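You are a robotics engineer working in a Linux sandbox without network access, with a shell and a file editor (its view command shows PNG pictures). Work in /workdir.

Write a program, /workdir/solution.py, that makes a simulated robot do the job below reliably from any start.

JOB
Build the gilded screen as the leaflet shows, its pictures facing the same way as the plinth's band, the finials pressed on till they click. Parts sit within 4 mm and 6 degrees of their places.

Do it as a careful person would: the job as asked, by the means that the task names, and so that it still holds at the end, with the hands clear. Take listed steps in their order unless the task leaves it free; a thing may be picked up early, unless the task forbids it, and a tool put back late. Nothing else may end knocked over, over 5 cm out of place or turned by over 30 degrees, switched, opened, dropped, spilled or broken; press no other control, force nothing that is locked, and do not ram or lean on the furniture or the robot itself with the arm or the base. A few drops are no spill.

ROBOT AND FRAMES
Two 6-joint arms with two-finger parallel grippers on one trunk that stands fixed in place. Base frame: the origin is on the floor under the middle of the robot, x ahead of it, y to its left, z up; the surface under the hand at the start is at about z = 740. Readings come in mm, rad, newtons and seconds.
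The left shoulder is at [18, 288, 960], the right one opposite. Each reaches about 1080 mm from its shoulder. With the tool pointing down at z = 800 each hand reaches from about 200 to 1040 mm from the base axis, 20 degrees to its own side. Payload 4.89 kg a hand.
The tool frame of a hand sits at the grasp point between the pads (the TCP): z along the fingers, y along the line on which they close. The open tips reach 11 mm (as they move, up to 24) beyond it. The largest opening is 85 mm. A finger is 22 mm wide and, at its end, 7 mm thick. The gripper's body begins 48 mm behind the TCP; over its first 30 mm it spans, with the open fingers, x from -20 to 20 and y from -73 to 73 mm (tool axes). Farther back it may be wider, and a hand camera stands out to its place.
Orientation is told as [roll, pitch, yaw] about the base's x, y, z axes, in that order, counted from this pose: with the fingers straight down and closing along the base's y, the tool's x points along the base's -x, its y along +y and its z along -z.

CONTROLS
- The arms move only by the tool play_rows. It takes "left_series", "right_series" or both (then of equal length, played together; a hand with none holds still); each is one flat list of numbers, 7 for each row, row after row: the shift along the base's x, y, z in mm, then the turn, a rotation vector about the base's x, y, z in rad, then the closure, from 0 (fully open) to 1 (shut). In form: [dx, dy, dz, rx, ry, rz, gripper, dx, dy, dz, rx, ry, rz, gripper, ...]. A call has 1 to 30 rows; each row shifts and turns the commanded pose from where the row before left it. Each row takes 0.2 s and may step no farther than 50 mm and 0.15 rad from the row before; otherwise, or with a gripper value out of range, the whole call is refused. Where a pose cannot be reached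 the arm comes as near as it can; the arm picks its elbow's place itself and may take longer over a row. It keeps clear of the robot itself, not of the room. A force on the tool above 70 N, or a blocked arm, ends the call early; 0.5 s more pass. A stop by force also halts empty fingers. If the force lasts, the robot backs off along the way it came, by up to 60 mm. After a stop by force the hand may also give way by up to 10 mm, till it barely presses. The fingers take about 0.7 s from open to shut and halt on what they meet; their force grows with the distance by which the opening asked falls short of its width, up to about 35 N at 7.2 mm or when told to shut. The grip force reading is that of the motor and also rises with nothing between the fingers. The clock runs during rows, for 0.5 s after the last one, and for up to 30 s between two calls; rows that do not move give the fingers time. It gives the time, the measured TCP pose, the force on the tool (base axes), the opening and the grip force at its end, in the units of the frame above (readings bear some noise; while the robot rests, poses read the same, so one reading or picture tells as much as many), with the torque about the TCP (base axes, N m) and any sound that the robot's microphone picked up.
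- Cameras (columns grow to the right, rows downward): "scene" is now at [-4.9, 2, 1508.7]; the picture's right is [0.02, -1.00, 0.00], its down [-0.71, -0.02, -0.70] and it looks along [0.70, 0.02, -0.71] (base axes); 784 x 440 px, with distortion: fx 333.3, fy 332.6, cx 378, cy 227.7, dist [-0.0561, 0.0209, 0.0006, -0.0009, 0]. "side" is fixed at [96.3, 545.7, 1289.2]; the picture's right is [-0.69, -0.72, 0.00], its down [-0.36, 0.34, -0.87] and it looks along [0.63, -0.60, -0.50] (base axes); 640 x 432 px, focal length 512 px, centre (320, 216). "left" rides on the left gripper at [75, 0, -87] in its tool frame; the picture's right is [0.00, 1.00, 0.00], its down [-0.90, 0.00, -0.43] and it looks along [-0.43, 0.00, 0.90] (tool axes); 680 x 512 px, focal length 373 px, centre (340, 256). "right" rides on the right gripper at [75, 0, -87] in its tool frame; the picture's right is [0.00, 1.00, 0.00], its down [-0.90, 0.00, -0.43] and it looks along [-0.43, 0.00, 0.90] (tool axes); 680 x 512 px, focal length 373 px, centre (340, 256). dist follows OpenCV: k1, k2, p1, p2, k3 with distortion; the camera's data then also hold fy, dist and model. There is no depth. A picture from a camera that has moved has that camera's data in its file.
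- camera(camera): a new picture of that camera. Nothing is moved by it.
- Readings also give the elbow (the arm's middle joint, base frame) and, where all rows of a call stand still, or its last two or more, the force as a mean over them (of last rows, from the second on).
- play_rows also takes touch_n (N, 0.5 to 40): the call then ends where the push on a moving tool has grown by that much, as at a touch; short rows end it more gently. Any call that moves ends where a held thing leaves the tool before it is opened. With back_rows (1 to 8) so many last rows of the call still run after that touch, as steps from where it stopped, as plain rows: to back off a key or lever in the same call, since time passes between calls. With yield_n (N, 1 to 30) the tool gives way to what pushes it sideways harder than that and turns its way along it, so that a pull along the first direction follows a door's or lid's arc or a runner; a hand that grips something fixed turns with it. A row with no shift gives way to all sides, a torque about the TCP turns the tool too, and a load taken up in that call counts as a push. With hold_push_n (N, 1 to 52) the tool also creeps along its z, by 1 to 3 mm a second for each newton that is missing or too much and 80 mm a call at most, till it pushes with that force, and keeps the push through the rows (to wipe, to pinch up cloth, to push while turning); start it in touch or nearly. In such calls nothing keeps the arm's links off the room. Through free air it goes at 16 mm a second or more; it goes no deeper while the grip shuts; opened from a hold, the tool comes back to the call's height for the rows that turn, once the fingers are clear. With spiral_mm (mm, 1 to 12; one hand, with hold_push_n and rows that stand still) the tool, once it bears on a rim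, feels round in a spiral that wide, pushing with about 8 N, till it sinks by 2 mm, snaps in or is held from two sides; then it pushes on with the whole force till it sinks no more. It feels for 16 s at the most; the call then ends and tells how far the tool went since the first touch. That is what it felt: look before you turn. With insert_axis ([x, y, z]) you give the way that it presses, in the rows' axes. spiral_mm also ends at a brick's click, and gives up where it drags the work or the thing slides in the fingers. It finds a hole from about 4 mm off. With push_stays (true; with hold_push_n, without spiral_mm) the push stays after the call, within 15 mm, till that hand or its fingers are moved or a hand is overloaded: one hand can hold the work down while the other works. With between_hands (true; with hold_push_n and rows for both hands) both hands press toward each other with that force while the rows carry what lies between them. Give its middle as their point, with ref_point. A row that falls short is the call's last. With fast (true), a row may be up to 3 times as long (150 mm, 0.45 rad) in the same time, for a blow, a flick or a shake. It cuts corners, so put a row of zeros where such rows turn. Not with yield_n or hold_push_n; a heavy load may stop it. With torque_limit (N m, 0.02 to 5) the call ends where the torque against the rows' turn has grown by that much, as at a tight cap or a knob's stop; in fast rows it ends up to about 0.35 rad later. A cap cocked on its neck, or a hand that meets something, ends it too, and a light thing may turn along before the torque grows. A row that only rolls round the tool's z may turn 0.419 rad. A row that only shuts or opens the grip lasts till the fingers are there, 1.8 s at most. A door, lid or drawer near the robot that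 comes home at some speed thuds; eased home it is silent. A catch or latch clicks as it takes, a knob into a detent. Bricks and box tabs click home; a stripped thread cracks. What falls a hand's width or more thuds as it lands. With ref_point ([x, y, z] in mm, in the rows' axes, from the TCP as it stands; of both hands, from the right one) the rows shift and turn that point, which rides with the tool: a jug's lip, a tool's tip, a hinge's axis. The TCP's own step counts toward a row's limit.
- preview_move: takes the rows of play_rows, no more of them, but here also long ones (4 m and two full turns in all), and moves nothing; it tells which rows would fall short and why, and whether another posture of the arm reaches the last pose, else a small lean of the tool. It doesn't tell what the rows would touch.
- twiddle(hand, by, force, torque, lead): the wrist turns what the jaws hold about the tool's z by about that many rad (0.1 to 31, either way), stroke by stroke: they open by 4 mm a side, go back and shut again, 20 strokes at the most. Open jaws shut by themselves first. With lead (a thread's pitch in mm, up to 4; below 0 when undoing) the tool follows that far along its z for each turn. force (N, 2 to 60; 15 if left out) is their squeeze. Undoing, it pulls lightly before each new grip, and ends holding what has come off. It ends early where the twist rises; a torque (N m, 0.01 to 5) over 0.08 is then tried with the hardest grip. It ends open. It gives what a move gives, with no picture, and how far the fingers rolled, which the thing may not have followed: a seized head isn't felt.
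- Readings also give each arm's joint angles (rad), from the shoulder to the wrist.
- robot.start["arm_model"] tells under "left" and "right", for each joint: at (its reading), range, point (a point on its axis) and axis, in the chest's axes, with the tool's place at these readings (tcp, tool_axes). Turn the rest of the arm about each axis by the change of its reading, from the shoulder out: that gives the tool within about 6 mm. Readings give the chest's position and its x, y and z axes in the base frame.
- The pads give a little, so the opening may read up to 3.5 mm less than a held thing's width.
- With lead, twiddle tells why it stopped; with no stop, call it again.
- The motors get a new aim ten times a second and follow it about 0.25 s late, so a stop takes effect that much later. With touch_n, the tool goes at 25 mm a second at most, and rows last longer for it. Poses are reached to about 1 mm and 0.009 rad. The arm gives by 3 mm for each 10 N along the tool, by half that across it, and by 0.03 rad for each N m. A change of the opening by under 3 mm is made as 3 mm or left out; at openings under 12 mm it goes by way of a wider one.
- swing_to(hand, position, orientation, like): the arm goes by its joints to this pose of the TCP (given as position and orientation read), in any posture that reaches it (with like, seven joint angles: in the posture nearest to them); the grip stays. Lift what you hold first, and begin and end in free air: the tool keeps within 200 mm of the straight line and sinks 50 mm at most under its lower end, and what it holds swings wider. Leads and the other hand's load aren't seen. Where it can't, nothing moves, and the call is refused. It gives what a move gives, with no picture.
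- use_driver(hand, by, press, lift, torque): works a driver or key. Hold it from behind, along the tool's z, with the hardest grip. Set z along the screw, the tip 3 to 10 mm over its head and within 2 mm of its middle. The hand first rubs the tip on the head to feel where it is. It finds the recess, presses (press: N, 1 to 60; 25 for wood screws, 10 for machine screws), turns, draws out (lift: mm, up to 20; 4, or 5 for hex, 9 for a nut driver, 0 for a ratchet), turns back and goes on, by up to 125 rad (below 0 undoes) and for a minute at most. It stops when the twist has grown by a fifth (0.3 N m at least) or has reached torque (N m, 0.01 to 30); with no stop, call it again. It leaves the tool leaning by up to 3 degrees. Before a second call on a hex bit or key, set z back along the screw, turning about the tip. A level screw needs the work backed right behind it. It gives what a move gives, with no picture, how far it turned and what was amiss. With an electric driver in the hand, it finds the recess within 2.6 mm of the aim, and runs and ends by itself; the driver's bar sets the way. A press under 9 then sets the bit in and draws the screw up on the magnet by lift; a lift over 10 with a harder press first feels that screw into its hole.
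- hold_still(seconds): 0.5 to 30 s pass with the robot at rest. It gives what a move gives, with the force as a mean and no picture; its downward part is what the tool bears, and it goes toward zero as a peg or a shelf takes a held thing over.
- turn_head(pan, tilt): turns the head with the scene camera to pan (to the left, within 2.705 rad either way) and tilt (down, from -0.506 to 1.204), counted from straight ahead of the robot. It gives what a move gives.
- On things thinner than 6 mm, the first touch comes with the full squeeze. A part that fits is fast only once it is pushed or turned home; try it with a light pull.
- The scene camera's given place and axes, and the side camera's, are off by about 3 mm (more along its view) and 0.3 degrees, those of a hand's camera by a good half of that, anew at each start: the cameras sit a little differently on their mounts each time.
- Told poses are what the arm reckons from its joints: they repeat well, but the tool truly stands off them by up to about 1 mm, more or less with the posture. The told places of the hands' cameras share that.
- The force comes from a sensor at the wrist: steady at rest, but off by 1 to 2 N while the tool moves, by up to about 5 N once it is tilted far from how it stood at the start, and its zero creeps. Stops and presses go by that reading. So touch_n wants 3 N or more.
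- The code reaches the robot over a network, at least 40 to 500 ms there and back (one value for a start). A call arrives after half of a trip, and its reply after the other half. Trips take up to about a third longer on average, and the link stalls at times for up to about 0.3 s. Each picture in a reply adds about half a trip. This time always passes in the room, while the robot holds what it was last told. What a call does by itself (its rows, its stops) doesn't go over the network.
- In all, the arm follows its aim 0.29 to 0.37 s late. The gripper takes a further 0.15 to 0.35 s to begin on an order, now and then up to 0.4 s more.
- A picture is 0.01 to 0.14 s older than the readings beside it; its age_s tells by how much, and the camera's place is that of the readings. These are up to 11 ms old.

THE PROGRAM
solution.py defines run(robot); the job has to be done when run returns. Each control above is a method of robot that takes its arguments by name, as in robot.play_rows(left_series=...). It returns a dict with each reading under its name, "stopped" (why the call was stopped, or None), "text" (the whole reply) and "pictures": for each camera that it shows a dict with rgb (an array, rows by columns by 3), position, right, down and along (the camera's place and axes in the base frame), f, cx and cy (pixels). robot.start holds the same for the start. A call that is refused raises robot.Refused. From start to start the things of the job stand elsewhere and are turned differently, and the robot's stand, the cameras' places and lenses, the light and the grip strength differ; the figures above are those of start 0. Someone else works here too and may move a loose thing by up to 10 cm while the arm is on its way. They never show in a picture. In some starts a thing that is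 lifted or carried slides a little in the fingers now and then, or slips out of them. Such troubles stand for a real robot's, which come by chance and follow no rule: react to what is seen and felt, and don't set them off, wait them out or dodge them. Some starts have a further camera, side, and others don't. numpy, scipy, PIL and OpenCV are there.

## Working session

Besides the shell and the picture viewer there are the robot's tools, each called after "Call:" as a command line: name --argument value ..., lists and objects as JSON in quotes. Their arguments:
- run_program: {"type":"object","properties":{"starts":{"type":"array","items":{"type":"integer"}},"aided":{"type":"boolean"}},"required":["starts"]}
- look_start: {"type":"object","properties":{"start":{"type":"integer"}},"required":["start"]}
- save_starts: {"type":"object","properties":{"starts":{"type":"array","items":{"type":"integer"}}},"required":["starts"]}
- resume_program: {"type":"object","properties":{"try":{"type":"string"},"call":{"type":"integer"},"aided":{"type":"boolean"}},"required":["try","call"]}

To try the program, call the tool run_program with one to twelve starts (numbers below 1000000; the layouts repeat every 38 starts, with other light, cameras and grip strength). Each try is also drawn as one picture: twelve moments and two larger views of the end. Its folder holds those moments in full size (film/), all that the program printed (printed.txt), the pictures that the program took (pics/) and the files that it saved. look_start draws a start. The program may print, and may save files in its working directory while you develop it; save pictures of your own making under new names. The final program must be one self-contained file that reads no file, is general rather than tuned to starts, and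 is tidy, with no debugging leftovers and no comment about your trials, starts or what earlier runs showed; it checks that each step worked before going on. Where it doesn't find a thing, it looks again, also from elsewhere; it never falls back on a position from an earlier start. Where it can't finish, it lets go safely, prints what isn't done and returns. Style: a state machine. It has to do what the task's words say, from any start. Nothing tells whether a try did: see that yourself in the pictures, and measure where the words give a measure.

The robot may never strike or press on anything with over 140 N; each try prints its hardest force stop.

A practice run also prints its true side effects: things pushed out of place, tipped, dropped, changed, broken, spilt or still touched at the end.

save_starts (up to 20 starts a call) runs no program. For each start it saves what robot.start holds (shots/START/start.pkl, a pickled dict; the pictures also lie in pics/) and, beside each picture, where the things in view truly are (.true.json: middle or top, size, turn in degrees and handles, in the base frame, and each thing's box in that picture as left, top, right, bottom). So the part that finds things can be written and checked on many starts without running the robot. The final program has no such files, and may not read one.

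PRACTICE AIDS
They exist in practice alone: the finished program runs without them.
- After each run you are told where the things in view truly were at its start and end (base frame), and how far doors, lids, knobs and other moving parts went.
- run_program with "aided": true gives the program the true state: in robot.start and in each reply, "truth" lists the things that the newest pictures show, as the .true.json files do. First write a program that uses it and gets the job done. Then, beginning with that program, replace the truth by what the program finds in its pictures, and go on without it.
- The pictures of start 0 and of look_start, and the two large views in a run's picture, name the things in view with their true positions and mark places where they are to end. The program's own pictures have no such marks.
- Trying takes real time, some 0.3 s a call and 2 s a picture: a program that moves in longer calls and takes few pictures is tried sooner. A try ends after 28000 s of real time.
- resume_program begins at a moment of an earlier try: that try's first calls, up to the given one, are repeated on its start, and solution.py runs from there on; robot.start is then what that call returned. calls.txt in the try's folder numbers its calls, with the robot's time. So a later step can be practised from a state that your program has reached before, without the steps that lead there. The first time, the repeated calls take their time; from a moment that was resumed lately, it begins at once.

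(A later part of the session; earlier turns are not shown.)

```bash
cd /workdir && cat src/j_job.py
```

```text
# ------------------------------------------------------------------ the job

class State(enum.Enum):
    PREPARE = 'calibrate the hand cameras and clear the view'
    LOCATE = 'find the jig from afar'
    SURVEY = 'look over the whole table'
    SEARCH = 'look round for a part that is not where it was'
    CHOOSE = 'pick the next slot, its part and the grasp'
    APPROACH = 'come near the part and see where it lies'
    GRASP = 'take the part and lift it'
    HAND_OVER = 'pass the part to the other hand'
    REPLAN = 'plan anew for the part as it is held'
    CARRY = 'bring the part over its slot'
    ALIGN = 'line the part up by sight'
    INSERT = 'lower the part by touch'
    SNAP = 'push the finial on till it clicks'
    RELEASE = 'let go and draw back'
    CHECK = 'see whether the part sits'
    INSPECT = 'take a closer look at a part that does not seem to sit'
    PRESS = 'press the part home with a finger tip'
    RECOVER = 'get clear after a trouble'
    SET_DOWN = 'lay the part down on a free spot'
    FINISH = 'take the hands away'
    DONE = 'done'


MOST_TROUBLES = 14
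MOST_SURVEYS = 4
MOST_PRESSES = 2
HEAD_TURNS = ((0, 0.79), (0.35, 0.7), (-0.35, 0.7), (0, 0.55))


class Job:
    """The state machine: each state is a method that returns the next state."""

    def __init__(self, robot):
        self.link = Link(robot)
        self.hands = [Hand(side, self.link) for side in ('left', 'right')]
        self.hands[0].other, self.hands[1].other = self.hands[::-1]
        self.scene = None
        self.plan = None
        self.seat = None
        self.lost_at = self.doubted = None
        self.surveys = self.troubles = self.presses = 0

    def run(self, state=State.PREPARE):
        while state is not State.DONE:
            try:
                state = getattr(self, state.name.lower())()
            except (Trouble, ValueError) as trouble:
                print(f'While trying to {state.value}: {trouble}.')
                self.troubles += 1
                if state is State.FINISH:
                    break
                state = State.FINISH if self.troubles > MOST_TROUBLES + 3 else State.RECOVER
        steps = self.scene.steps if self.scene else leaflet_steps()
        left = [slot.kind.name for step in steps for slot in step if not slot.done]
        print('Not done: ' + ', '.join(left) + '.' if left else 'The screen is built.')

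    @property
    def hand(self):
        """The hand that holds the part of the plan, or is to take it."""
        return self.plan.legs[0].hand

    def park(self, *hands):
        for hand in hands:
            if apart(hand.tool, hand.home) > 20:
                hand.travel(hand.home, self.scene.obstacles())

    # Finding things

    def overview(self):
        return View(self.link.call('camera', camera='scene')['pictures']['scene'])

    def look_from(self, targets):
        """Takes a picture of each (point, direction of sight, distance) with the hand that does it best."""
        shots, obstacles, tours = [], self.scene.obstacles(), {hand: [] for hand in self.hands}
        for target, sight, distance in targets:
            offers = [(cost + norm(hand.arm.base - target) / 500, tool, hand) for hand in self.hands
                      for cost, tool in itertools.islice(hand.viewpoints(
                          target, distance, obstacles, lambda eye: 4 * angle_between(unit(target - eye), sight),
                          hand.home), 1)]
            if offers:
                _, tool, hand = min(offers, key=lambda offer: offer[0])
                tours[hand].append(tool)
        self.park(*self.hands)
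        for hand, tools in tours.items():
            while tools:
                tools.sort(key=lambda tool: apart(tool, hand.tool))
                if hand.visit([(0, tools.pop(0))], obstacles):
                    shots.append((hand, hand.look()))
            self.park(hand)
        if not shots:
            raise Trouble('no hand gets to where it could see')
        return shots

    def prepare(self):
        for hand in self.hands:
            hand.calibrate()
            hand.goes(hand.home, [UNSEEN])
        return State.LOCATE

    def locate(self):
        for pan, tilt in HEAD_TURNS:
            self.link.call('turn_head', pan=pan, tilt=tilt)
            view = self.overview()
            jig, quality = find_plinth(view)
            if quality > 0.35:
                self.scene = self.scene or Scene(jig)
                self.scene.jig = jig
                self.scene.find_leaflet([view])
                return State.SURVEY
        raise Trouble('the plinth is nowhere to be seen')

    def survey(self):
        scene, turn = self.scene, heading(0.9 * self.surveys * (-1) ** self.surveys)
        self.surveys += 1
        shots = self.look_from([(apply(scene.jig, (x, y, BOARD_TOP)), np.sin(lean) * turn - np.cos(lean) * Z, 300)
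                                for x, lean in ((-140, 0.37), (-10, 0.6), (100, 0.15))
                                for y in (-330, -150, 30, 210, 390)])
        views = [view for _, view in shots]
        if not scene.find_jig(views):
            return State.LOCATE if self.surveys < MOST_SURVEYS else State.FINISH
        for hand in self.hands:
            own = [view for owner, view in shots if owner is hand]
            hand.neutral = scene.board_tint(own, hand.neutral)
            for view in own:
                view.neutral = hand.neutral
        scene.find_leaflet(views + [self.overview()])
        scene.take_stock(views, scene.ground(), thorough=self.surveys > 1 or bool(scene.built()))
        return State.SURVEY if self.surveys < 2 and any(map(scene.missing, KINDS)) else State.CHOOSE

    def search(self):
        middle = apply(inverse(self.scene.jig), self.lost_at) * (1, 1, 0) + BOARD_TOP * Z
        shots = self.look_from([(apply(self.scene.jig, middle + 50 * heading(turn)),
                                 unit(-0.5 * heading(turn) - Z), 280) for turn in np.pi / 4 + np.arange(4) * QUARTER])
        self.scene.take_stock([view for _, view in shots], self.scene.ground(middle, (170, 170)))
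        return State.SURVEY if any(map(self.scene.missing, KINDS)) and not self.surveys else State.CHOOSE

    def lose(self, place):
        """Notes that the part of the plan has to be found again, about at this place."""
        print(f'Looking for the {self.plan.part.kind.name} again.')
        if self.plan.part in self.scene.parts:
            self.scene.parts.remove(self.plan.part)
        self.lost_at, self.plan = place, None
        self.troubles += 1
        return State.SEARCH

    # Taking a part

    def choose(self):
        scene, self.plan, self.presses = self.scene, None, 0
        if self.doubted:
            # A part that was let go in its slot and has turned up nowhere else must be there.
            self.doubted.filled, self.doubted = scene.missing(self.doubted.kind) > 0, None
        slots = scene.next_slots()
        if not slots or self.troubles > MOST_TROUBLES:
            return State.FINISH
        parts = [part for part in scene.parts if part.kind in [slot.kind for slot in slots]]
        middle = np.mean([part.centre for part in parts] or [0 * X], 0)
        slots.sort(key=lambda slot: -norm(apply(scene.jig, slot.joint) - middle))
        self.plan = best_plan([[Planner(self.hands, scene, part, slot) for part in parts if part.kind is slot.kind]
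                               for slot in slots])
        if self.plan:
            return State.APPROACH
        return State.SURVEY if self.surveys < MOST_SURVEYS else State.FINISH

    def approach(self):
        scene, hand, part, legs = self.scene, self.hand, self.plan.part, self.plan.legs
        grasp, planned, views = legs[0].grasp, part.pose, []
        hand.tried.append(part.pose @ grasp.tool)
        self.park(hand.other)
        for close in (False, True):
            standoff = back(part.pose @ grasp.tool, STANDOFF)
            if close:
                hand.travel(standoff, scene.obstacles(), legs[0].opening)
            elif not hand.visit(self.side_views(part, standoff), scene.obstacles()):
                continue
            views.append(hand.look())
            if not scene.follow(part, views, 1.2 if len(views) > 1 else 3, 1.2):
                return self.lose(part.centre)
            if part.kind.moved(planned, part.pose) > 3:
                cost, leg = Planner(self.hands, scene, part, self.plan.slot).take(hand, grasp)
                if cost == np.inf:
                    self.troubles += 1
                    return State.CHOOSE
                legs[0] = leg
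        hand.asked = legs[0].opening
        return State.GRASP

    def side_views(self, part, standoff):
        """Poses from which the hand sees a part from another side than at its standoff."""
        marks, in_way = apply(part.pose, part.kind.shape.points[::10]), self.scene.solids(part)
        own, face = unit(part.centre - apply(standoff, CAMERA)), part.pose[:3, 0]

        def cost(eye):
            sight = unit(part.centre - eye)
            return (4 * hidden(eye, marks, in_way).mean() + 3 * max(sight @ own - 0.5, 0) + 2 * (sight[2] + 0.75) ** 2
                    - 0.5 * sight[0] - (sight @ face if part.holder else 0))

        return self.hand.viewpoints(part.centre, 150 + 0.8 * part.kind.radius, self.scene.obstacles(), cost, standoff)

    def grasp(self):
        hand, part, grasp = self.hand, self.plan.part, self.plan.legs[0].grasp
        hand.seize(part, grasp)
        self.scene.parts.remove(part)
        hand.move(raised(hand.tool, 40), step=8)
        return self.onward()

    def onward(self):
        if self.plan.twin is None:
            return State.SET_DOWN
        return State.HAND_OVER if len(self.plan.legs) > 1 else State.CARRY

    def has_slid(self):
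        """Whether the part lies so differently in the fingers that the plan may not hold."""
        return self.plan.part.kind.moved(inverse(self.plan.legs[0].grasp.tool), self.hand.grip) > 7

    def hand_over(self):
        giver, leg, part = self.hand, self.plan.legs[1], self.plan.part
        taker, kind, obstacles = leg.hand, part.kind, self.scene.obstacles()
        self.park(taker)
        giver.travel(leg.meeting @ inverse(giver.grip), obstacles)
        taker.travel(back(leg.meeting @ leg.grasp.tool, CLEAR), obstacles, leg.opening)
        views = [taker.look(), giver.look()]
        held, quality = best_polish(kind, giver.tool @ giver.grip, views, [], [kind.slack(1), kind.slack(3)],
                                    giver.tool)
        if quality < 0.4:
            raise Trouble(f'the {kind.name} is not to be seen in the fingers')
        part.pose = giver.regrip(held)
        if self.has_slid():
            return State.REPLAN
        taker.seize(part, leg.grasp)
        self.plan.legs.pop(0)
        giver.let_go()
        self.park(giver)
        return self.onward()

    def replan(self):
        plan = Planner(self.hands, self.scene, self.plan.part, self.plan.slot).from_hand(self.hand)
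        if plan is None:
            return State.SET_DOWN
        self.plan = plan
        return self.onward()

    # Setting a part in

    def tool_at(self, height):
        """The pose of the tool that holds the part so far above its seat."""
        return raised(self.seat @ self.plan.twin, height) @ inverse(self.hand.grip)

    def carry(self):
        slot = self.plan.slot
        self.seat = self.scene.jig @ slot.seat
        above = self.tool_at(slot.kind.stroke + HOVER)
        self.hand.travel(shifted(above, -slot.kind.peek * self.seat[:3, 0]), self.scene.obstacles())
        self.post_watcher(self.hand, self.tool_at(self.plan.sink))
        return State.ALIGN

    def post_watcher(self, hand, low):
        """Brings the idle hand's camera to where it sees the joint, clear of the hand on its way down to low."""
        scene, slot = self.scene, self.plan.slot
        joint = apply(scene.jig, slot.joint)
        swept = hand.body() + hand.boxes(low, WIDEST) + hand.boxes(back(low, CLEAR), WIDEST)
        in_way = gripper_boxes(hand.tool, hand.opening) + scene.solids(slot)
        held = corners(placed(raised(self.seat, slot.kind.stroke + HOVER), slot.kind.shape.hull))
        marks = np.vstack([held[held[:, 2] < joint[2] + 60], joint + lattice((X, 12, 12), (Y, 12, 12)) + Z])
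        own = unit(joint - apply(hand.tool, CAMERA))

        def cost(eye):
            sight = unit(joint - eye)
            return (4 * hidden(eye, marks, in_way).mean() + 2 * (sight @ own) ** 2 + 1.5 * sight[1] ** 2
                    + 2 * (sight[2] + 0.5) ** 2)

        places = hand.other.viewpoints(joint + 5 * Z, max(200, 1.9 * slot.kind.radius), scene.obstacles() + swept,
                                       cost, hand.other.home)
        if not hand.other.visit(places, scene.obstacles()):
            self.park(hand.other)

    def views_of_slot(self):
        joint = apply(self.scene.jig, self.plan.slot.joint)
        return [hand.look() for hand in (self.hand, self.hand.other) if norm(hand.tool[:3, 3] - joint) < 300]

    def align(self):
        hand, slot = self.hand, self.plan.slot
        kind = slot.kind
        for _ in range(6):
            views = self.views_of_slot()
            held, self.seat, quality = self.scene.measure(
                views, slot, hand.tool @ hand.grip, [kind.slack(1), kind.slack(3)], hand.tool)
            if quality < 0.4:
                raise Trouble(f'the {kind.name} is not to be seen in the fingers')
            held = hand.regrip(held)
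            if self.has_slid():
                return State.REPLAN
            goal = self.tool_at(kind.stroke + 4)
            miss = np.linalg.norm(apply(goal @ hand.grip, kind.sole) - apply(held, kind.sole), axis=1).max()
            hand.aim(goal)
            if miss < 2.5:
                return State.INSERT
        raise Trouble(f'the {kind.name} could not be lined up')

    def insert(self):
        hand, kind, sink = self.hand, self.plan.slot.kind, self.plan.sink
        self.link.heard.clear()
        if hand.feel(raised(hand.tool, -10), 5, step=1) > 1.5:
            raise Trouble(f'the {kind.name} did not go in')
        if kind.stroke > sink + 20:
            hand.feel(self.tool_at(sink + 5), 8)
        low = self.tool_at(sink)[2, 3]
        hand.feel(raised(hand.tool, low - hand.tool[2, 3] - (0 if sink else 5)), 5, step=1)
        if hand.tool[2, 3] > low + (6 if kind is FINIAL else 4.5):
            raise Trouble(f'the {kind.name} stuck on its way down')
        return State.SNAP if kind is FINIAL else State.RELEASE

    def snap(self):
        for force in (20, 30):
            if not self.link.clicked():
                self.hand.feel(raised(self.hand.tool, -14), force, step=1)
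        return State.RELEASE

    def release(self):
        self.plan.slot.filled = True
        self.hand.let_go(self.plan.legs[0].grasp.width)
        return State.CHECK

    def height_over_seat(self, views):
        """How far above its seat the views show the part; None if they don't show it in line with the seat."""
        scene, slot, twin = self.scene, self.plan.slot, self.plan.twin
        kind = slot.kind
        found, self.seat, quality = scene.measure(
            views, slot, self.seat @ twin, [[0.3, 0.3, rise, 0.01, 0.01, 0.01] for rise in (1.5, kind.stroke / 2)])
        offset = apply(found, kind.centre) - apply(self.seat @ twin, kind.centre)
        if (quality < 0.35 or paint_share(kind, found, views, scene.solids(slot)) < 0.45 or offset[2] < -5
                or norm(offset[:2]) > 4 or angle_between(found[:3, 2], Z) > np.radians(6)):
            return None
        self.plan.part.pose = found
        return offset[2]

    def sits(self, height):
        """Whether a part seen at this height is home; a finial has to have clicked or to resist all pressing."""
        if height is None or height > 3.5:
            return False
        return self.plan.slot.kind is not FINIAL or self.link.clicked() or self.presses == MOST_PRESSES and height < 2

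    def accept(self):
        self.plan.slot.done, self.troubles, self.surveys = True, 0, 0
        for hand in self.hands:
            hand.tried.clear()
        return State.CHOOSE

    def check(self):
        views = self.views_of_slot()
        return self.accept() if views and self.sits(self.height_over_seat(views)) else State.INSPECT

    def inspect(self):
        slot, part = self.plan.slot, self.plan.part
        middle = apply(self.seat, slot.kind.centre)
        shots = self.look_from([(middle, unit(X + aside * Y - 0.6 * Z), 200 + slot.kind.radius) for aside in (-0.5, 0.5)])
        height = self.height_over_seat([view for _, view in shots])
        if self.sits(height):
            return self.accept()
        if height is None:
            slot.filled, self.doubted = False, slot
            return self.lose(middle)
        if self.presses < MOST_PRESSES:
            return State.PRESS
        print(f'The {slot.kind.name} does not sit; taking it again.')
        slot.filled, part.holder = False, []
        self.scene.parts.append(part)
        self.troubles += 1
        return State.CHOOSE

    def press(self):
        scene, slot, part = self.scene, self.plan.slot, self.plan.part
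        self.presses += 1
        top = apply(part.pose, part.kind.centre)
        top[2] = corners(part.hull)[:, 2].max()
        depth = min(part.pose[2, 3] - self.seat[2, 3], 25)
        hand, tool = pressing_pose(self.hands, top, depth, scene.obstacles(slot))
        self.plan.legs[0].hand = hand
        hand.travel(raised(tool, STANDOFF), scene.obstacles() + part.hull, 0)
        self.post_watcher(hand, raised(tool, -depth))
        hand.feel(raised(tool, -depth - 5), 8, step=2)
        for force in (25, 40) if part.kind is FINIAL else (14,):
            if not self.link.clicked():
                hand.feel(raised(hand.tool, -18), force, step=1)
        hand.move(raised(tool, STANDOFF), step=8)
        hand.spread(WIDEST, scene.obstacles() + part.hull)
        return State.CHECK

    # Troubles

    def recover(self):
        if self.scene is None:
            return State.LOCATE if self.troubles < 3 else State.DONE
        if self.plan is None:
            return State.CHOOSE
        hand, slot, part = self.hand, self.plan.slot, self.plan.part
        if not hand.other.part and hand.other.asked == 0:
            hand.other.let_go(WIDEST)
        if part in self.scene.parts:
            if gaps(placed(hand.tool, finger_boxes(hand.opening)), part.hull).min() < 15:
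                hand.let_go(self.plan.legs[0].opening - RELEASE)
            return State.CHOOSE
        self.seat = self.scene.jig @ slot.seat
        held = hand.tool @ hand.grip
        near = self.plan.twin is not None and norm((apply(held, part.kind.centre) - self.seat[:3, 3])[:2]) < 25
        if not hand.part:
            hand.let_go(hand.opening if slot.filled else self.plan.legs[0].grasp.width)
            slot.filled = near or slot.filled
            return State.CHECK if slot.filled else self.lose(held[:3, 3])
        if near:
            hand.move(raised(hand.tool, max(self.tool_at(slot.kind.stroke + HOVER)[2, 3] - hand.tool[2, 3], 0)), step=5)
        return State.SET_DOWN if self.troubles % 3 == 0 or self.troubles > MOST_TROUBLES else State.REPLAN

    def set_down(self):
        hand, part = self.hand, self.plan.part
        tool = resting_pose(hand, self.scene)
        hand.travel(raised(tool, 20), self.scene.obstacles())
        hand.feel(raised(tool, -12), 4, step=1.5)
        place = apply(hand.tool @ hand.grip, part.kind.centre)
        hand.let_go()
        return self.lose(place)

    def finish(self):
        for hand in self.hands:
            if hand.part:
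                hand.feel(raised(hand.tool, self.scene.jig[2, 3] + TABLE_TOP - hand.tool[2, 3]), 4)
                hand.let_go()
        self.park(*self.hands)
        return State.DONE


def run(robot):
    Job(robot).run()
```

```bash
cd /workdir && cat src/z_dev.py build.py rp.py lg.sh tr.sh sub.py
```

```text
# ---- development layer: log, snapshots, recorder
import pickle, time, base64, traceback, sys
LOG = []
def log(*a): LOG.append(' '.join(str(np.round(x, 1 if np.ndim(x) else 2).tolist()).replace(', ', ' ') if isinstance(x, (np.ndarray, float, np.floating)) else str(x) for x in a))
def rel(a, b):
    d = inverse(a) @ b
    return np.r_[d[:3, 3], np.degrees(Rotation.from_matrix(d[:3, :3]).as_rotvec())]
class Recorder:
    def __init__(self, robot):
        self.robot, self.start, self.Refused, self.replies, self.n, self.now = robot, robot.start, robot.Refused, [], 0, 0
    def __getattr__(self, name):
        def call(**kw):
            self.n += 1
            try: r = getattr(self.robot, name)(**kw)
            except self.Refused as e:
                self.replies.append(('refused', str(e))); log('   #%d REFUSED' % self.n, name, e); raise
            rec = dict(r)
            if rec.get('pictures'): rec['pictures'] = {k: {a: b for a, b in p.items() if a != 'rgb'} for k, p in rec['pictures'].items()}
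            self.replies.append((name, rec)); self.now = r.get('time_s', self.now)
            if name == 'play_rows':
                side = 'left' if 'left_series' in kw else 'right'; rows = np.reshape(kw[side + '_series'], (-1, 7))
                extra = {k: v for k, v in kw.items() if 'series' not in k}
                log('   #%d' % self.n, side[0], len(rows), 'rows', rows[:, :3].sum(0), extra or '', '->', np.array(r[side + '_position']), 'F', np.array(r[side + '_wrist_force']), 'w', r[side + '_width'], (r['stopped'] or '').replace('the force on the tool changed by as much as was asked', 'touch').split('; the commanded pose')[0],
                    {k: r[k] for k in r if 'sound' in k or 'heard' in k} or '')
            else: log('   #%d' % self.n, name, kw)
            return r
        return call
KN = {k.name: k for k in KINDS}
def snapshot(job):
    s = job.scene
    return dict(jig=s.jig, holders=s.holders, leaflet=s.leaflet, parts=[(p.kind.name, p.pose, p.holder, p.quality) for p in s.parts],
                filled=[[x.filled for x in st] for st in s.steps], hands=[(h.correction, h.neutral, h.asked) for h in job.hands], surveys=job.surveys,
                model=job.link.readings['arm_model'], readings={k: v for k, v in job.link.readings.items() if k not in ('pictures', 'truth')})
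def restore(job, d):
    s = job.scene = Scene(d['jig']); s.holders, s.leaflet = d['holders'], d['leaflet']
    s.parts = [Part(KN[n], *a) for n, *a in d['parts']]
    for st, f in zip(s.steps, d['filled']):
        for x, y in zip(st, f): x.filled = x.done = y
    for h, (c, n, a) in zip(job.hands, d['hands']): h.correction, h.neutral, h.asked = c, n, a
    job.surveys = d['surveys']
def traced(cls, name, after):
    f = getattr(cls, name)
    def g(self, *a, **k):
        before = copy.copy(a[0].pose) if name == 'follow' else None
        t = time.process_time(); r = f(self, *a, **k); after(self, a, r, before, time.process_time() - t); return r
    setattr(cls, name, g)
traced(Scene, 'follow', lambda s, a, r, b, t: log('  follow', a[0].kind.name, r, 'q', a[0].quality, rel(b, a[0].pose)))
traced(Scene, 'measure', lambda s, a, r, b, t: log('  measure', len(a[0]), 'q', r[2], 'off', min((rel(r[1] @ w, r[0]) * np.r_[np.diag(w)[:3], np.diag(w)[:3]].round() for w in (a[1].kind.twins if a[1].kind is not FINIAL else [UPRIGHT])), key=lambda d: np.abs(d[3:]).sum()) if a[1].kind is not FINIAL else np.r_[r[0][:3, 3] - r[1][:3, 3], np.degrees(r[0][:2, 2])], 'moved', rel(a[2], r[0]), 'anchor', rel(s.jig @ a[1].seat, r[1])[:2], 'jig', rel(np.eye(4), s.jig)[[0, 1, 2, 5]], '%.0fs' % t))
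_lo = lock_on
def lock_on(v, b):
    c = v.camera; r = _lo(v, b)
    if not r or norm((v.camera - c)[:3, 3]) > 3.5: log('  lock', r, (v.camera - c)[:3, 3])
    return r
traced(Scene, 'search', lambda s, a, r, b, t: log('  search', a[0].name, a[1][0].fallen if a[1] else '', [(apply(inverse(s.jig), p.centre).round().tolist(), round(float(p.quality), 2)) for p in s.parts if p.kind is a[0]], '%.0fs' % t))
_bp = best_polish
def best_polish(*a):
    r = _bp(*a)
    if not a[3]: log('  inhand q', r[1], rel(a[1], r[0]))
    return r
_ps = paint_share
def paint_share(*a, **k):
    r = _ps(*a, **k)
    if sys._getframe(1).f_code.co_name in ('height_over_seat', 'follow'): log('  paint', float(r))
    return r
_fp = find_plinth
def find_plinth(v):
    r = _fp(v); log('  plinth', r[1], r[0][:3, 3] if r[0] is not None else ''); return r
class Stop(Exception): pass
def run(robot):
    rec = Recorder(robot); snaps = {}; t0 = time.time()
    if RESUME:
        d = pickle.loads(base64.b64decode(RESUME)); rec.start = dict(d['readings'], **robot.start)
    job = Job(rec); said = []
    if RESUME: restore(job, d)
    def wrap(state):
        f = getattr(job, state.name.lower())
        def g():
            log(state.name, 'call', rec.n, 't', rec.now, 'real', round(time.time() - t0))
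            if state is State.CHOOSE:
                snaps[rec.n] = copy.deepcopy(snapshot(job))
                if len(job.scene.built()) >= STOP_AT: raise Stop
            try: r = f()
            except Trouble as e:
                log('  TROUBLE', e); said.append(state.name[:3] + ':' + (job.plan.slot.kind.name[:4] if job.plan else '')); raise
            if state in (State.CHOOSE, State.REPLAN) and job.plan and r in (State.APPROACH, State.CARRY, State.HAND_OVER):
                p = job.plan; log('  plan', p.slot.kind.name, p.slot.seat[1, 3], 'cost', p.cost, 'sink', p.sink, 'from', apply(inverse(job.scene.jig), p.part.centre), [(l.hand.side, l.grasp.width, l.opening, l.grasp.tool[:3, 3].round(1).tolist(), l.grasp.tool[:3, 2].round(2).tolist()) for l in p.legs])
            return r
        setattr(job, state.name.lower(), g)
    for state in State:
        if state is not State.DONE: wrap(state)
    global print
    say = print; print = lambda *a: log('  PRINT', *a)
    try:
        job.run(State.CHOOSE if RESUME else State.PREPARE)
    except Stop:
        if 'experiment' in globals():
            try: experiment(job)
            except Exception: log(traceback.format_exc()); said.append('EXC')
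    except Exception:
        log(traceback.format_exc()); said.append('EXC')
    print = say
    open('log.txt', 'w').write('\n'.join(LOG) + '\n'); pickle.dump(dict(snaps=snaps, replies=rec.replies, start={k: v for k, v in rec.start.items()}, resume=RESUME), open('rec.pkl', 'wb'))
    say('built', len(job.scene.built()) if job.scene else 0, 'calls', rec.n, 't', round(rec.now), 'real', round(time.time() - t0), 'cpu', round(time.process_time()), 'MB', __import__('resource').getrusage(0).ru_maxrss // 1024, *said[:12])
"""build.py final | dev [stop=N] [resume=RUN:CALL] [exp=file]"""
import sys,glob,pickle,base64
src=''.join(open(f).read() for f in sorted(glob.glob('/workdir/src/[a-y]_*.py')))
if sys.argv[1]=='dev':
    o=dict(a.split('=') for a in sys.argv[2:]); res=None
    if 'resume' in o:
        r,c=o['resume'].split(':'); res=base64.b64encode(pickle.dumps(pickle.load(open(f'/workdir/runs/{r}/rec.pkl','rb'))['snaps'][int(c)])).decode()
    src+=f"\nSTOP_AT={o.get('stop',99)}\nRESUME={res!r}\n"+open('/workdir/src/z_dev.py').read()
    if 'exp' in o: src+='\n'+open(o['exp']).read()
open('/workdir/solution.py','w').write(src); compile(src,'solution.py','exec')
"""offline access to a recorded run"""
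from dv import *
STOP_AT=99; RESUME=None
exec(compile(open('/workdir/src/z_dev.py').read(),'z_dev.py','exec'))
class Run:
    def __init__(s,name):
        s.dir=glob.glob(f'/workdir/runs/{name}*')[0] if not os.path.isdir(f'/workdir/runs/{name}') else f'/workdir/runs/{name}'
        s.R=pickle.load(open(s.dir+'/rec.pkl','rb')); s.rep=s.R['replies']
        files=[f for f in sorted(glob.glob(s.dir+'/pics/*.png')) if not os.path.basename(f).startswith('000_')]
        cams=[i+1 for i,(n,r) in enumerate(s.rep) if n=='camera']; s.files=dict(zip(cams,files[-len(cams):]))
    def reply(s,n):
        name,r=s.rep[n-1]; r=copy.deepcopy(r)
        if name=='camera':
            for p in r['pictures'].values(): p['rgb']=cv2.imread(s.files[n])[:,:,::-1].copy()
        return r
    def job(s,n):
        """the job with the newest snapshot before call n and the readings after call n-1"""
        class Rob:
            start=dict(s.R['start']); Refused=ZeroDivisionError
            def __getattr__(r,name):
                def call(**k):
                    r.n+=1; assert s.rep[r.n-1][0]==name,(r.n,name,s.rep[r.n-1][0]); return s.reply(r.n)
                return call
        rob=Rob(); rob.n=n-1; j=Job(rob); ks=[k for k in s.R['snaps'] if k<n]
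        if ks: restore(j,s.R['snaps'][max(ks)])
        for name,r in s.rep[:n-1]:
            if name!='refused': j.link.readings.update(r)
        return j
    def view(s,n):
        j=s.job(n); side=list(s.rep[n-1][1]['pictures'])[0]
        return j.hands[side=='right'].look() if side!='scene' else View(s.reply(n)['pictures']['scene'])
#!/bin/bash
# lg.sh RUN [pattern] : the log without calls
d=$(ls -d /workdir/runs/$1* | tail -1); grep -v "^   #" $d/log.txt | grep -E "${2:-.}" | cut -c1-${3:-200}
#!/bin/bash
# tr.sh RUN [before] [after] [max]: the log round the first troubles
d=$(ls -d /workdir/runs/$1 | tail -1); grep -v "PRINT While\|  paint" $d/log.txt | grep -m${4:-1} -B${2:-14} -A${3:-6} "TROUBLE" | cut -c1-${5:-190}
def sub(p,*pairs):
    p='/workdir/src/'+p if '/' not in p else p
    s=open(p).read()
    for a,b in zip(pairs[::2],pairs[1::2]):
        assert s.count(a)==1,(p,a,s.count(a)); s=s.replace(a,b)
    open(p,'w').write(s)
```

```bash
cd /workdir && cat t48.py t24.py dv.py t58.py; ls runs | tail -20; ./lg.sh 018_start27 "follow|TROUBLE|PRINT|plan finial|search finial" 170 | tail -40
```

```text
from cases import *
import rp as RP
ims=[]
for name,n in [a.split(':') for a in sys.argv[1:]]:
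    r,cs=cases(name); c=[c for c in cs if c[1][0]==int(n)][0]
    s,a,tw=setup(r,c); del RP.LOG[:]
    views=a[0]; f,seat,q=s.measure(*a); print(name,' '.join(RP.LOG)[:230]); k=a[1].kind
    for v in views:
        im=overlay(v,[(k.shape,f)],s=3,pad=40,blockers=s.solids(a[1]))
        if im.size: sc=min(400/im.shape[0],600/im.shape[1]); im=cv2.resize(im,None,fx=sc,fy=sc); im=np.pad(im,((0,400-im.shape[0]),(0,600-im.shape[1]),(0,0))); ims.append(im)
        print('  paint',paint_share(k,f,[v],s.solids(a[1])),np.round(v.neutral,2),'tint',np.median(sample(v.tint,v.project(apply(f,k.paints[0][1])))-v.neutral,0).round(2),v.eye.round())
ims+=[0*ims[0]]*(len(ims)%2)
cv2.imwrite('v/o.png',np.vstack([np.hstack(ims[i:i+2]) for i in range(0,len(ims),2)]))
from rp import *
from t9 import truth
import cProfile,pstats
NM={'grooved post':'post','short green panel':'green panel','gilded rail':'rail','top beam':'beam','sun crest':'crest','acorn finial':'finial'}
MID={'post':70,'crest':20,'finial':17.5}
def setup(name):
    r=Run(name); s=int(r.dir.split('start')[1])%38; j=r.job(1); st=r.R['start']; first=min(r.R['snaps'])
    snap=r.R['snaps'][first]; V=[]; S=[]
    for n in r.files:
        if 2<n<=first:
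            side=list(r.rep[n-1][1]['pictures'])[0]; v=r.view(n)
            if side=="scene":
                if len(V)>5: break
                V=[]; continue
            i=int(side=='right'); v.camera=v.told@snap['hands'][i][0]; v.neutral=snap['hands'][i][1]; V.append(v)
    sc=Scene(refine(PLINTH,snap['jig'],V,[3,3,3,1e-4,1e-4,.02])[0]); sc.leaflet=snap['leaflet']
    return r,s,sc,V
def survey(name):
    r,s,sc,V=setup(name); g=sc.ground(); T=truth(s); out=f'{s} n{len(V)}:'
    for k in KINDS:
        t=time.time(); sc.search(k,[x for x in k.rests if not x.fallen],V,g); ch=[p for p in sc.parts if p.kind is k]; tr=np.array([t['centre'] for t in T if NM.get(t['name'],t['name'])==k.name]+[[0,0,0]])
        d=[np.linalg.norm(tr-apply(p.pose,(0,0,MID.get(k.name,k.centre[2]))),axis=1).min() for p in ch]
        out+=f" {k.name[:2]}{'' if len(ch)==k.count else '!%d'%len(ch)} q{100*min([p.quality for p in ch]+[1]):.0f} d{(min if k is FINIAL else max)(d or [0]):.1f} {time.time()-t:.0f}s|"
    pickle.dump((sc.jig,sc.leaflet,sc.holders,[(p.kind.name,p.pose) for p in sc.parts]),open(f'v/found{s}.pkl','wb'))
    import resource
    return out+f' {resource.getrusage(0).ru_maxrss//1024}MB'
if __name__=='__main__':
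    if sys.argv[1]=='prof':
        cProfile.run('print(survey(sys.argv[2]))','v/prof'); pstats.Stats('v/prof').sort_stats('tottime').print_stats(12)
    else:
        from multiprocessing import Pool
        cv2.setNumThreads(1)
        for o in Pool(2).imap(survey,sys.argv[1:]): print(o)
"""dev helpers: load the sources, draw overlays"""
import pickle,glob,json,os,sys,time
for f in sorted(glob.glob('/workdir/src/[a-y]_*.py')): exec(compile(open(f).read(),f,'exec'))
from mont import mont
_vi=View.__init__
def _v(s,p,*a,**k): _vi(s,p,*a,**k); s.rgb=p['rgb']
View.__init__=_v
def pic(path):
    if path.endswith('.pkl'):
        r=pickle.load(open(path,'rb')); return r['pictures'][list(r['pictures'])[0]]
    p=json.load(open(path[:-4]+'.json')); p['rgb']=cv2.imread(path)[:,:,::-1].copy(); return p
def overlay(view,items,s=3,crop=True,gamma=0.7,pad=25,blockers=()):
    im=(np.power(view.rgb[:,:,::-1]/255.,gamma)*255).astype(np.uint8)
    im=cv2.resize(im,None,fx=s,fy=s,interpolation=cv2.INTER_CUBIC); allp=[]
    for sh,fr in items:
        pts,n=view.outline(sh,fr,blockers); px=view.project(apply(fr,pts)); allp.append(px)
        for u in px: cv2.circle(im,(int((u[0]*s-.5)*16),int((u[1]*s-.5)*16)),14,(255,255,0),-1,cv2.LINE_AA,4)
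    allp=np.vstack(allp)
    if crop and len(allp):
        a=np.maximum(allp.min(0)-pad,0)*s; b=(allp.max(0)+pad)*s
        im=im[int(a[1]):int(b[1]),int(a[0]):int(b[0])]
    return im
import dev
def rp(v): return dict(position=v.eye,right=v.camera[:3,0],down=v.camera[:3,1],along=v.camera[:3,2],f=v.focal[0],cx=340,cy=256,rgb=v.rgb)
def toolpose(r,side): return pose(r[side+'_position'],Rotation.from_euler('xyz',r[side+'_orientation']).as_matrix()@np.diag([-1.,1,-1]))
def rct(v,F,o,u,w,ru,rv,s,gamma=0.6,grid=10): return dev.rect(rp(v),apply(F,o),F[:3,:3]@u,F[:3,:3]@w,ru,rv,s,gamma,grid)
from rp import *
import collections
def why(j,part,slot):
    s=j.scene; P=Planner(j.hands,s,part,slot)
    names=['plinth']*len(PLINTH.cores)+['holder']*len(s.holders)+[p.kind.name for p in s.parts if p is not part for _ in p.hull]+['built' for x in s.built() for _ in x.kind.shape.hull]+['board','table','cl1','cl2','leaflet']
    assert len(names)==len(P.obstacles)
    bn=['palm']+['pad','knuckle','link','link2']*2+['wrist','hump','cam']+['arm']*5
    print('rest',apply(inverse(s.jig)@P.rest,part.kind.centre).round(1),(inverse(s.jig)@P.rest)[:3,1].round(2),(inverse(s.jig)@P.rest)[:3,2].round(2))
    for h in j.hands:
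      res=[]
      for g,c in zip(part.kind.grasps,P.pick_costs):
        if c>9: continue
        t=P.rest@g.tool; op=min(g.width+9,WIDEST); worst=(99,)
        for tt,o in [(t,g.width),(raised(t,40),g.width)]+[(back(t,f),op) for f in (0,12,35,70)]:
            sp=h.arm.spare(tt)/2
            if sp<worst[0]: worst=(sp,'reach','')
            B=h.boxes(tt,o); G=np.array([gaps(B,[ob])-MARGINS for ob in P.obstacles]); i,k=np.unravel_index(G.argmin(),G.shape)
            if G.min()<worst[0]: worst=(G.min(),names[i],bn[k])
        res.append((worst[0],g.width,worst[1:],g.tool[:3,3].round(1).tolist(),t[:3,2].round(2).tolist(),round(c,1)))
      for w in sorted({r[1] for r in res}):
        for r in sorted([r for r in res if r[1]==w],key=lambda r:-r[0])[:3]: print('  ',h.side,round(r[0],1),*r[1:])
if __name__=='__main__':
    r=Run(sys.argv[1]); ks=sorted(r.R['snaps']); c=min(k for k in ks if k>=int(sys.argv[2])); j=r.job(c+1); slot=j.scene.next_slots()[0]
    for p in j.scene.parts:
        if p.kind is slot.kind: why(j,p,slot)
016_start6
016_start7
016_start8
016_start9
017_start11
017_start12
017_start14
017_start15
017_start16
017_start17
017_start18
017_start19
018_start21
018_start22
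018_start23
018_start24
018_start26
018_start27
018_start58
018_start63
  PRINT Looking for the finial again.
  search finial False [([-188.0, 274.0, -31.0], 0.45)] 1s
  search finial  [([-188.0, 274.0, -31.0], 0.45)] 0s
  follow crest True q 0.75 [-0.3 -0.4 -0.2 0.0 0.0 -0.7]
  follow finial True q 0.48 [1.3 5.7 -0.8 13.5 4.3 1.9]
  search finial False [([-185.0, 276.0, -34.0], 0.48)] 3s
  search finial  [([-185.0, 276.0, -34.0], 0.48)] 0s
  follow crest True q 0.46 [0.2 -0.2 0.4 -0.0 -0.0 0.9]
  follow finial True q 0.5 [-0.6 -0.5 0.0 -3.1 2.2 -0.7]
  search finial False [([-186.0, 276.0, -34.0], 0.5)] 2s
  search finial  [([-186.0, 276.0, -34.0], 0.5)] 0s
  follow crest True q 0.51 [0.7 0.6 -0.3 0.0 -0.0 -0.3]
  follow finial True q 0.39 [-1.2 -3.2 -0.4 -3.7 7.7 0.5]
  search finial False [([-188.0, 276.0, -34.0], 0.39), ([-186.0, -7.0, -32.0], 0.81)] 2s
  plan finial 41.0 cost 4.47 sink 0 from [-186.1 -7.1 -32.4] [('right', 35, 57, [-17.0, -7.0, 17.5], [1.0, 0.0, 0.0])]
  follow finial True q 0.76 [-0.9 -0.1 1.0 0.4 2.0 0.4]
  follow finial True q 0.67 [-0.3 -0.2 0.1 -0.2 -0.3 -0.1]
  PRINT Looking for the finial again.
  search finial False [([-188.0, 276.0, -34.0], 0.39)] 2s
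  search finial  [([-188.0, 276.0, -34.0], 0.39)] 0s
  follow crest True q 0.5 [-0.3 -0.0 -1.7 -0.0 -0.0 -0.0]
  follow finial True q 0.49 [-5.8 -0.3 0.1 -5.0 8.9 0.4]
  search finial False [([-187.0, 276.0, -29.0], 0.49), ([-131.0, 50.0, -18.0], 0.78)] 3s
  plan finial 41.0 cost 3.62 sink 0 from [-131.0 49.6 -18.2] [('left', 20.8, 42.8, [-17.0, 0.0, 20.5], [1.0, -0.0, 0.0])]
  follow finial True q 0.8 [0.1 -0.3 -0.7 -1.0 -0.8 0.1]
  follow finial False q 0.15 [0.0 0.0 0.0 -0.0 -0.0 -0.0]
  PRINT Looking for the finial again.
  search finial False [([-187.0, 276.0, -29.0], 0.49), ([-141.0, -30.0, -18.0], 0.71)] 2s
  plan finial 41.0 cost 3.57 sink 0 from [-140.6 -29.5 -17.6] [('right', 20.8, 42.8, [-15.8, 0.0, 24.8], [0.97, -0.0, -0.26])]
  follow finial True q 0.84 [0.1 0.5 -0.6 -1.4 0.5 0.0]
  follow finial True q 0.76 [0.8 -1.4 0.3 1.2 0.3 5.0]
  follow crest True q 0.76 [-0.9 -0.3 0.8 0.0 0.0 -0.8]
  follow finial True q 0.66 [-3.3 2.6 1.2 8.5 11.1 1.8]
  follow crest True q 0.49 [0.7 0.4 1.0 -0.0 -0.0 0.5]
  follow finial True q 0.62 [1.0 0.7 1.6 0.2 1.3 -0.1]
  follow crest True q 0.5 [0.5 -0.1 -0.1 0.0 -0.0 0.4]
  follow finial True q 0.76 [0.8 -1.6 -0.7 -1.0 -1.8 -0.0]
  follow crest True q 0.52 [-0.4 -0.2 -1.0 -0.0 0.0 -0.1]
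  follow finial True q 0.66 [-1.3 0.3 -0.3 0.4 0.9 -0.0]
  PRINT Not done: finial, crest.
```

```bash
cd /workdir && ./lg.sh 018_start23 "follow rail|TROUBLE|PRINT|plan rail|search rail|^SURVEY|^SEARCH" 170 | tail -50; cat sim.py
```

```text
SURVEY call 6 t 8.7 real 11
  search rail False [([149.0, 392.0, -26.0], 0.65), ([-12.0, 252.0, -22.0], 0.56), ([125.0, 280.0, -14.0], 0.51)] 10s
SURVEY call 39 t 59.2 real 241
  follow rail True q 0.55 [-1.8 3.6 -0.2 -0.2 6.0 -0.3]
  follow rail True q 0.52 [-1.5 -1.6 -1.6 -5.7 6.4 -0.8]
  follow rail False q 0.23 [0.0 -0.0 -0.0 -0.0 -0.0 0.0]
  search rail False [([145.0, 392.0, -25.0], 0.55), ([-11.0, 252.0, -23.0], 0.52)] 4s
  search rail  [([145.0, 392.0, -25.0], 0.55), ([-11.0, 252.0, -23.0], 0.52)] 0s
  plan rail -82.0 cost 4.27 sink 16 from [-12.0 251.5 -23.3] [('right', 18, 40, [0.0, 0.0, 29.6], [0.0, 0.0, -1.0])]
  follow rail True q 0.59 [1.4 0.1 -2.1 -0.0 0.1 0.3]
  follow rail True q 0.54 [-0.7 2.8 3.5 0.0 -0.0 -0.0]
  plan rail 0.0 cost 6.11 sink 22 from [143.2 393.8 -24.7] [('left', 18, 40, [0.0, -10.5, 32.2], [0.0, -0.26, -0.97])]
  follow rail True q 0.69 [0.8 -2.7 -0.6 -1.8 1.3 -0.6]
  follow rail False q 0.13 [0.0 -0.0 0.0 0.0 0.0 0.0]
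  PRINT Looking for the rail again.
SEARCH call 308 t 679.4 real 958
  search rail False [([144.0, 392.0, -21.0], 0.5)] 3s
  search rail  [([144.0, 392.0, -21.0], 0.5)] 0s
SURVEY call 320 t 711.7 real 998
  follow rail True q 0.61 [0.5 -0.6 -0.5 0.1 1.8 0.1]
  search rail False [([142.0, 393.0, -23.0], 0.61)] 6s
  search rail  [([142.0, 393.0, -23.0], 0.61)] 0s
SURVEY call 356 t 778.8 real 1089
  follow rail True q 0.67 [-0.0 -1.4 -1.9 0.1 1.5 -0.1]
  search rail False [([143.0, 393.0, -25.0], 0.67)] 5s
  search rail  [([143.0, 393.0, -25.0], 0.67)] 0s
  plan rail 0.0 cost 8.35 sink 22 from [142.7 393.4 -25.3] [('left', 18, 40, [0.0, -10.5, 32.2], [0.0, -0.26, -0.97])]
  follow rail True q 0.66 [2.6 -1.3 -5.2 -1.3 -1.3 -1.8]
  follow rail False q 0.14 [0.0 -0.0 -0.0 -0.0 0.0 0.0]
  PRINT Looking for the rail again.
SEARCH call 399 t 886.9 real 1200
  search rail False [([141.0, 393.0, -22.0], 0.5)] 3s
  search rail  [([141.0, 393.0, -22.0], 0.5)] 0s
  plan rail 0.0 cost 10.56 sink 22 from [141.3 392.7 -22.2] [('left', 18, 40, [0.0, -10.5, 32.2], [0.0, -0.26, -0.97])]
  follow rail True q 0.65 [1.5 -1.4 -6.7 -1.1 1.4 -0.9]
  follow rail True q 0.52 [-4.2 3.4 2.7 1.1 3.2 0.9]
SURVEY call 439 t 977.3 real 1288
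  search rail False [] 5s
  search rail  [] 0s
SURVEY call 478 t 1048.3 real 1380
  search rail False [] 5s
  search rail  [] 0s
SURVEY call 515 t 1121.5 real 1469
  search rail False [] 5s
  search rail  [] 0s
SURVEY call 555 t 1196.9 real 1564
  search rail False [([123.0, 277.0, -21.0], 0.5)] 6s
  PRINT Not done: rail, star panel, olive panel, lily panel, beam, finial, finial, finial, finial, crest.
"""kinematic dry run of the state machine with perfect perception: sim.py MODE seeds..."""
from dv import *
import dv as DV, traceback
from t9 import truth
K={k.name:k for k in KINDS}
NM={'grooved post':'post','short green panel':'green panel','gilded rail':'rail','top beam':'beam','sun crest':'crest','acorn finial':'finial'}
class Rob:
    Refused=ZeroDivisionError
    def __init__(s,st): s.start=st; s.r={k:v for k,v in st.items() if k!='pictures'}; s.job=None; s.worst=(99,''); s.n=0; s.state=''
    def play_rows(s,**k):
        side='left' if 'left_series' in k else 'right'; h=s.job.hands[side=='right']; t=h.tool; s.n+=1
        ob=s.job.scene.obstacles(*([s.job.plan.part] if s.job.plan and s.state in('GRASP','HAND_OVER') else []),*([s.job.plan.slot] if s.job.plan and s.state in ('RELEASE','PRESS') else []))
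        for row in np.reshape(k[side+'_series'],(-1,7)):
            assert norm(row[:3])<=50 and norm(row[3:6])<=.15,row
            t=pose(t[:3,3]+row[:3],pose(turn=row[3:6])[:3,:3]@t[:3,:3]); w=WIDEST*(1-row[6])
            if w<1 and s.job.plan and s.state!='PRESS': w=[l.grasp.width for l in s.job.plan.legs if l.hand is h][0]
            g=min(gaps(h.boxes(t,w),ob+h.other.boxes(h.other.tool,h.other.opening)).min(),h.arm.spare(t)+12)
            if g<s.worst[0]: s.worst=(round(g,1),s.state,s.job.plan.part.kind.name if s.job.plan else '')
        s.r.update({side+'_position':t[:3,3],side+'_orientation':Rotation.from_matrix(t[:3,:3]*(-1,1,-1)).as_euler('xyz'),side+'_width':w,'stopped':None})
        return s.r
def lay(sc,kind,xy,yaw,rest=None):
    rest=rest or [r for r in kind.rests if not r.holder][0]
    f=pose((*xy,0),yaw*Z)@rest.frame; f=shifted(f,(xy[0],xy[1],0)-apply(f,kind.centre)); p=apply(f,kind.shape.points); on=inward(p,BOARD)>0
    if inward(apply(f,kind.centre),BOARD)<=0 and inward(p,BOARD).max()>-0.5: return None
    f=raised(f,(BOARD_TOP if on.any() else TABLE_TOP)-p[:,2].min()); part=Part(kind,sc.jig@f)
    return part if gaps(part.hull[:1],sc.solids()+sc.leaflet+placed(sc.jig,CLUTTER)).min()>0 else None
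def world(seed,mode):
    s=seed%38; rng=np.random.default_rng(seed); T=truth(s)
    c=np.mean([t['centre'] for t in T if t['name']=='grooved post'],0)
    known={}
    for f in glob.glob('v/found*.pkl'):
        known[int(f[7:-4])]=pickle.load(open(f,'rb'))
    crest=[t for t in T if t['name']=='sun crest'][0]['centre']
    sc=Scene(pose((crest[0]+75,crest[1]+345,782)))
    sc.leaflet=placed(sc.jig@inverse(known[0][0]),known[0][1])
    if s in known: sc.jig,sc.leaflet=known[s][:2]
    for t in T:
        k=K[NM.get(t['name'],t['name'])]; rest=k.rests[0]
        if rest.holder:
            z=sc.jig[2,3]+BOARD_TOP+rest.key_height+rest.frame[2,3]
            p=Part(k,pose((*t['centre'][:2],z)),rest.holder); sc.parts.append(p); sc.holders+=placed(p.pose,p.holder)
    loose=[(K[n],p) for n,p in known[s][3] if not K[n].rests[0].holder] if s in known else []
    for k,p in loose: sc.parts.append(Part(k,p))
    for t in T:
        k=K[NM.get(t['name'],t['name'])]
        if not k.rests[0].holder and sc.missing(k):
            xy=np.array(t['centre'][:2])-sc.jig[:2,3]
            for i in range(300):
                p=lay(sc,k,xy+rng.normal(size=2)*i*.3,np.radians(t['yaw']+(90 if k is not FINIAL else 0)))
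                if p: sc.parts.append(p); break
    while sc.missing(FINIAL):
        p=lay(sc,FINIAL,rng.uniform((-210,-150),(100,440)),rng.uniform(0,7))
        if p: sc.parts.append(p)
    if mode!='plain':
        for old in list(sc.parts):
            if (mode=='moved' and not old.holder) or (mode=='fallen' and rng.random()<0.3):
                sc.parts.remove(old); xy=apply(inverse(sc.jig),old.centre)[:2]
                while True:
                    rests=[r for r in old.kind.rests if not r.holder]
                    p=lay(sc,old.kind,xy+heading(rng.uniform(0,7))[:2]*rng.uniform(20,100 if mode=='moved' else 200),rng.uniform(0,7),rests[rng.integers(len(rests))] if mode=='fallen' else None)
                    if p and p.centre[0]>380: sc.parts.append(p); break
    return sc
Hand.look=lambda s:None
Scene.follow=lambda *a:True
Scene.measure=lambda s,v,slot,f,*a:(f,s.jig@slot.seat,.8)
DV.best_polish=lambda k,f,*a:(f,.8); DV.paint_share=lambda *a:1; Link.clicked=lambda s:True
def _ins(j): j.hand.feel(j.tool_at(j.plan.sink),5); return State.RELEASE
Job.insert=_ins
def _survey(j): j.surveys+=1; return State.CHOOSE
Job.survey=_survey; Job.search=lambda j:State.CHOOSE
def _sd(j):
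    h,p=j.hand,j.plan.part; t=resting_pose(h,j.scene); h.travel(raised(t,20),j.scene.obstacles()); h.feel(t,4); f=h.tool@h.grip; h.let_go()
    c=apply(inverse(j.scene.jig)@f,p.kind.centre); up=f[2,:3]
    rest=min((r for r in p.kind.rests if not r.holder),key=lambda r:norm(r.frame[2,:3]-up))
    j.scene.parts.append(lay(j.scene,p.kind,c[:2],0.3,rest) or Part(p.kind,f)); j.troubles+=1; j.plan=None; return State.CHOOSE
Job.set_down=_sd
def go(arg):
    mode,seed=arg; t0=time.time(); sc=world(seed,mode); rob=Rob(pickle.load(open(f'shots/{seed%38}/start.pkl','rb'))); j=rob.job=Job(rob); j.scene=sc; out=[]
    DV.print=lambda *a:None
    st=State.CHOOSE
    for h in j.hands: h.move(h.home)
    rob.worst=(99,)
    def at(p): return str(apply(inverse(sc.jig),p.centre).round().astype(int))
    while st is not State.DONE:
        rob.state=st.name; t=time.time(); was=st
        try: st=getattr(j,st.name.lower())()
        except Trouble as e:
            out.append(f'{st.name[:4]}:{j.plan.part.kind.name[:4]+at(j.plan.part) if j.plan else ""}:{str(e)[:14]}'); j.troubles+=1
            if st is State.FINISH: break
            pickle.dump((sc.jig,),open('v/x.pkl','wb'))
            st=State.RECOVER if j.troubles<MOST_TROUBLES+4 else State.FINISH
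        except Exception: out.append(traceback.format_exc()); break
        if was is State.CHOOSE:
            p=j.plan
            if p and (len(p.legs)>1 or p.twin is None or p.cost>8): out.append(f"{p.part.kind.name[:4]}{at(p.part)}{'>'.join(l.hand.side[0] for l in p.legs)}{'-aside' if p.twin is None else ''} c{p.cost:.0f}")
            if not p and sc.next_slots():
                slot=sc.next_slots()[0]; part=[p for p in sc.parts if p.kind is slot.kind][0]; out.append(f'NONE {slot.kind.name}{at(part)}')
                sc.parts.remove(part); slot.filled=True; j.troubles=0; st=State.CHOOSE
        if time.time()-t>25: out.append(f'slow {was.name} {time.time()-t:.0f}')
    return f'{seed} {sc.jig[:2,3].round()} n{rob.n} {time.time()-t0:.0f}s worst{rob.worst} '+' | '.join(out[:14])
if __name__=='__main__':
    from multiprocessing import Pool
    for o in Pool(int(os.environ.get("NP",2))).imap(go,[(sys.argv[1],int(a)) for a in sys.argv[2:]]): sys.stdout.write(o.replace('np.float64','')+'\n'); sys.stdout.flush()
```

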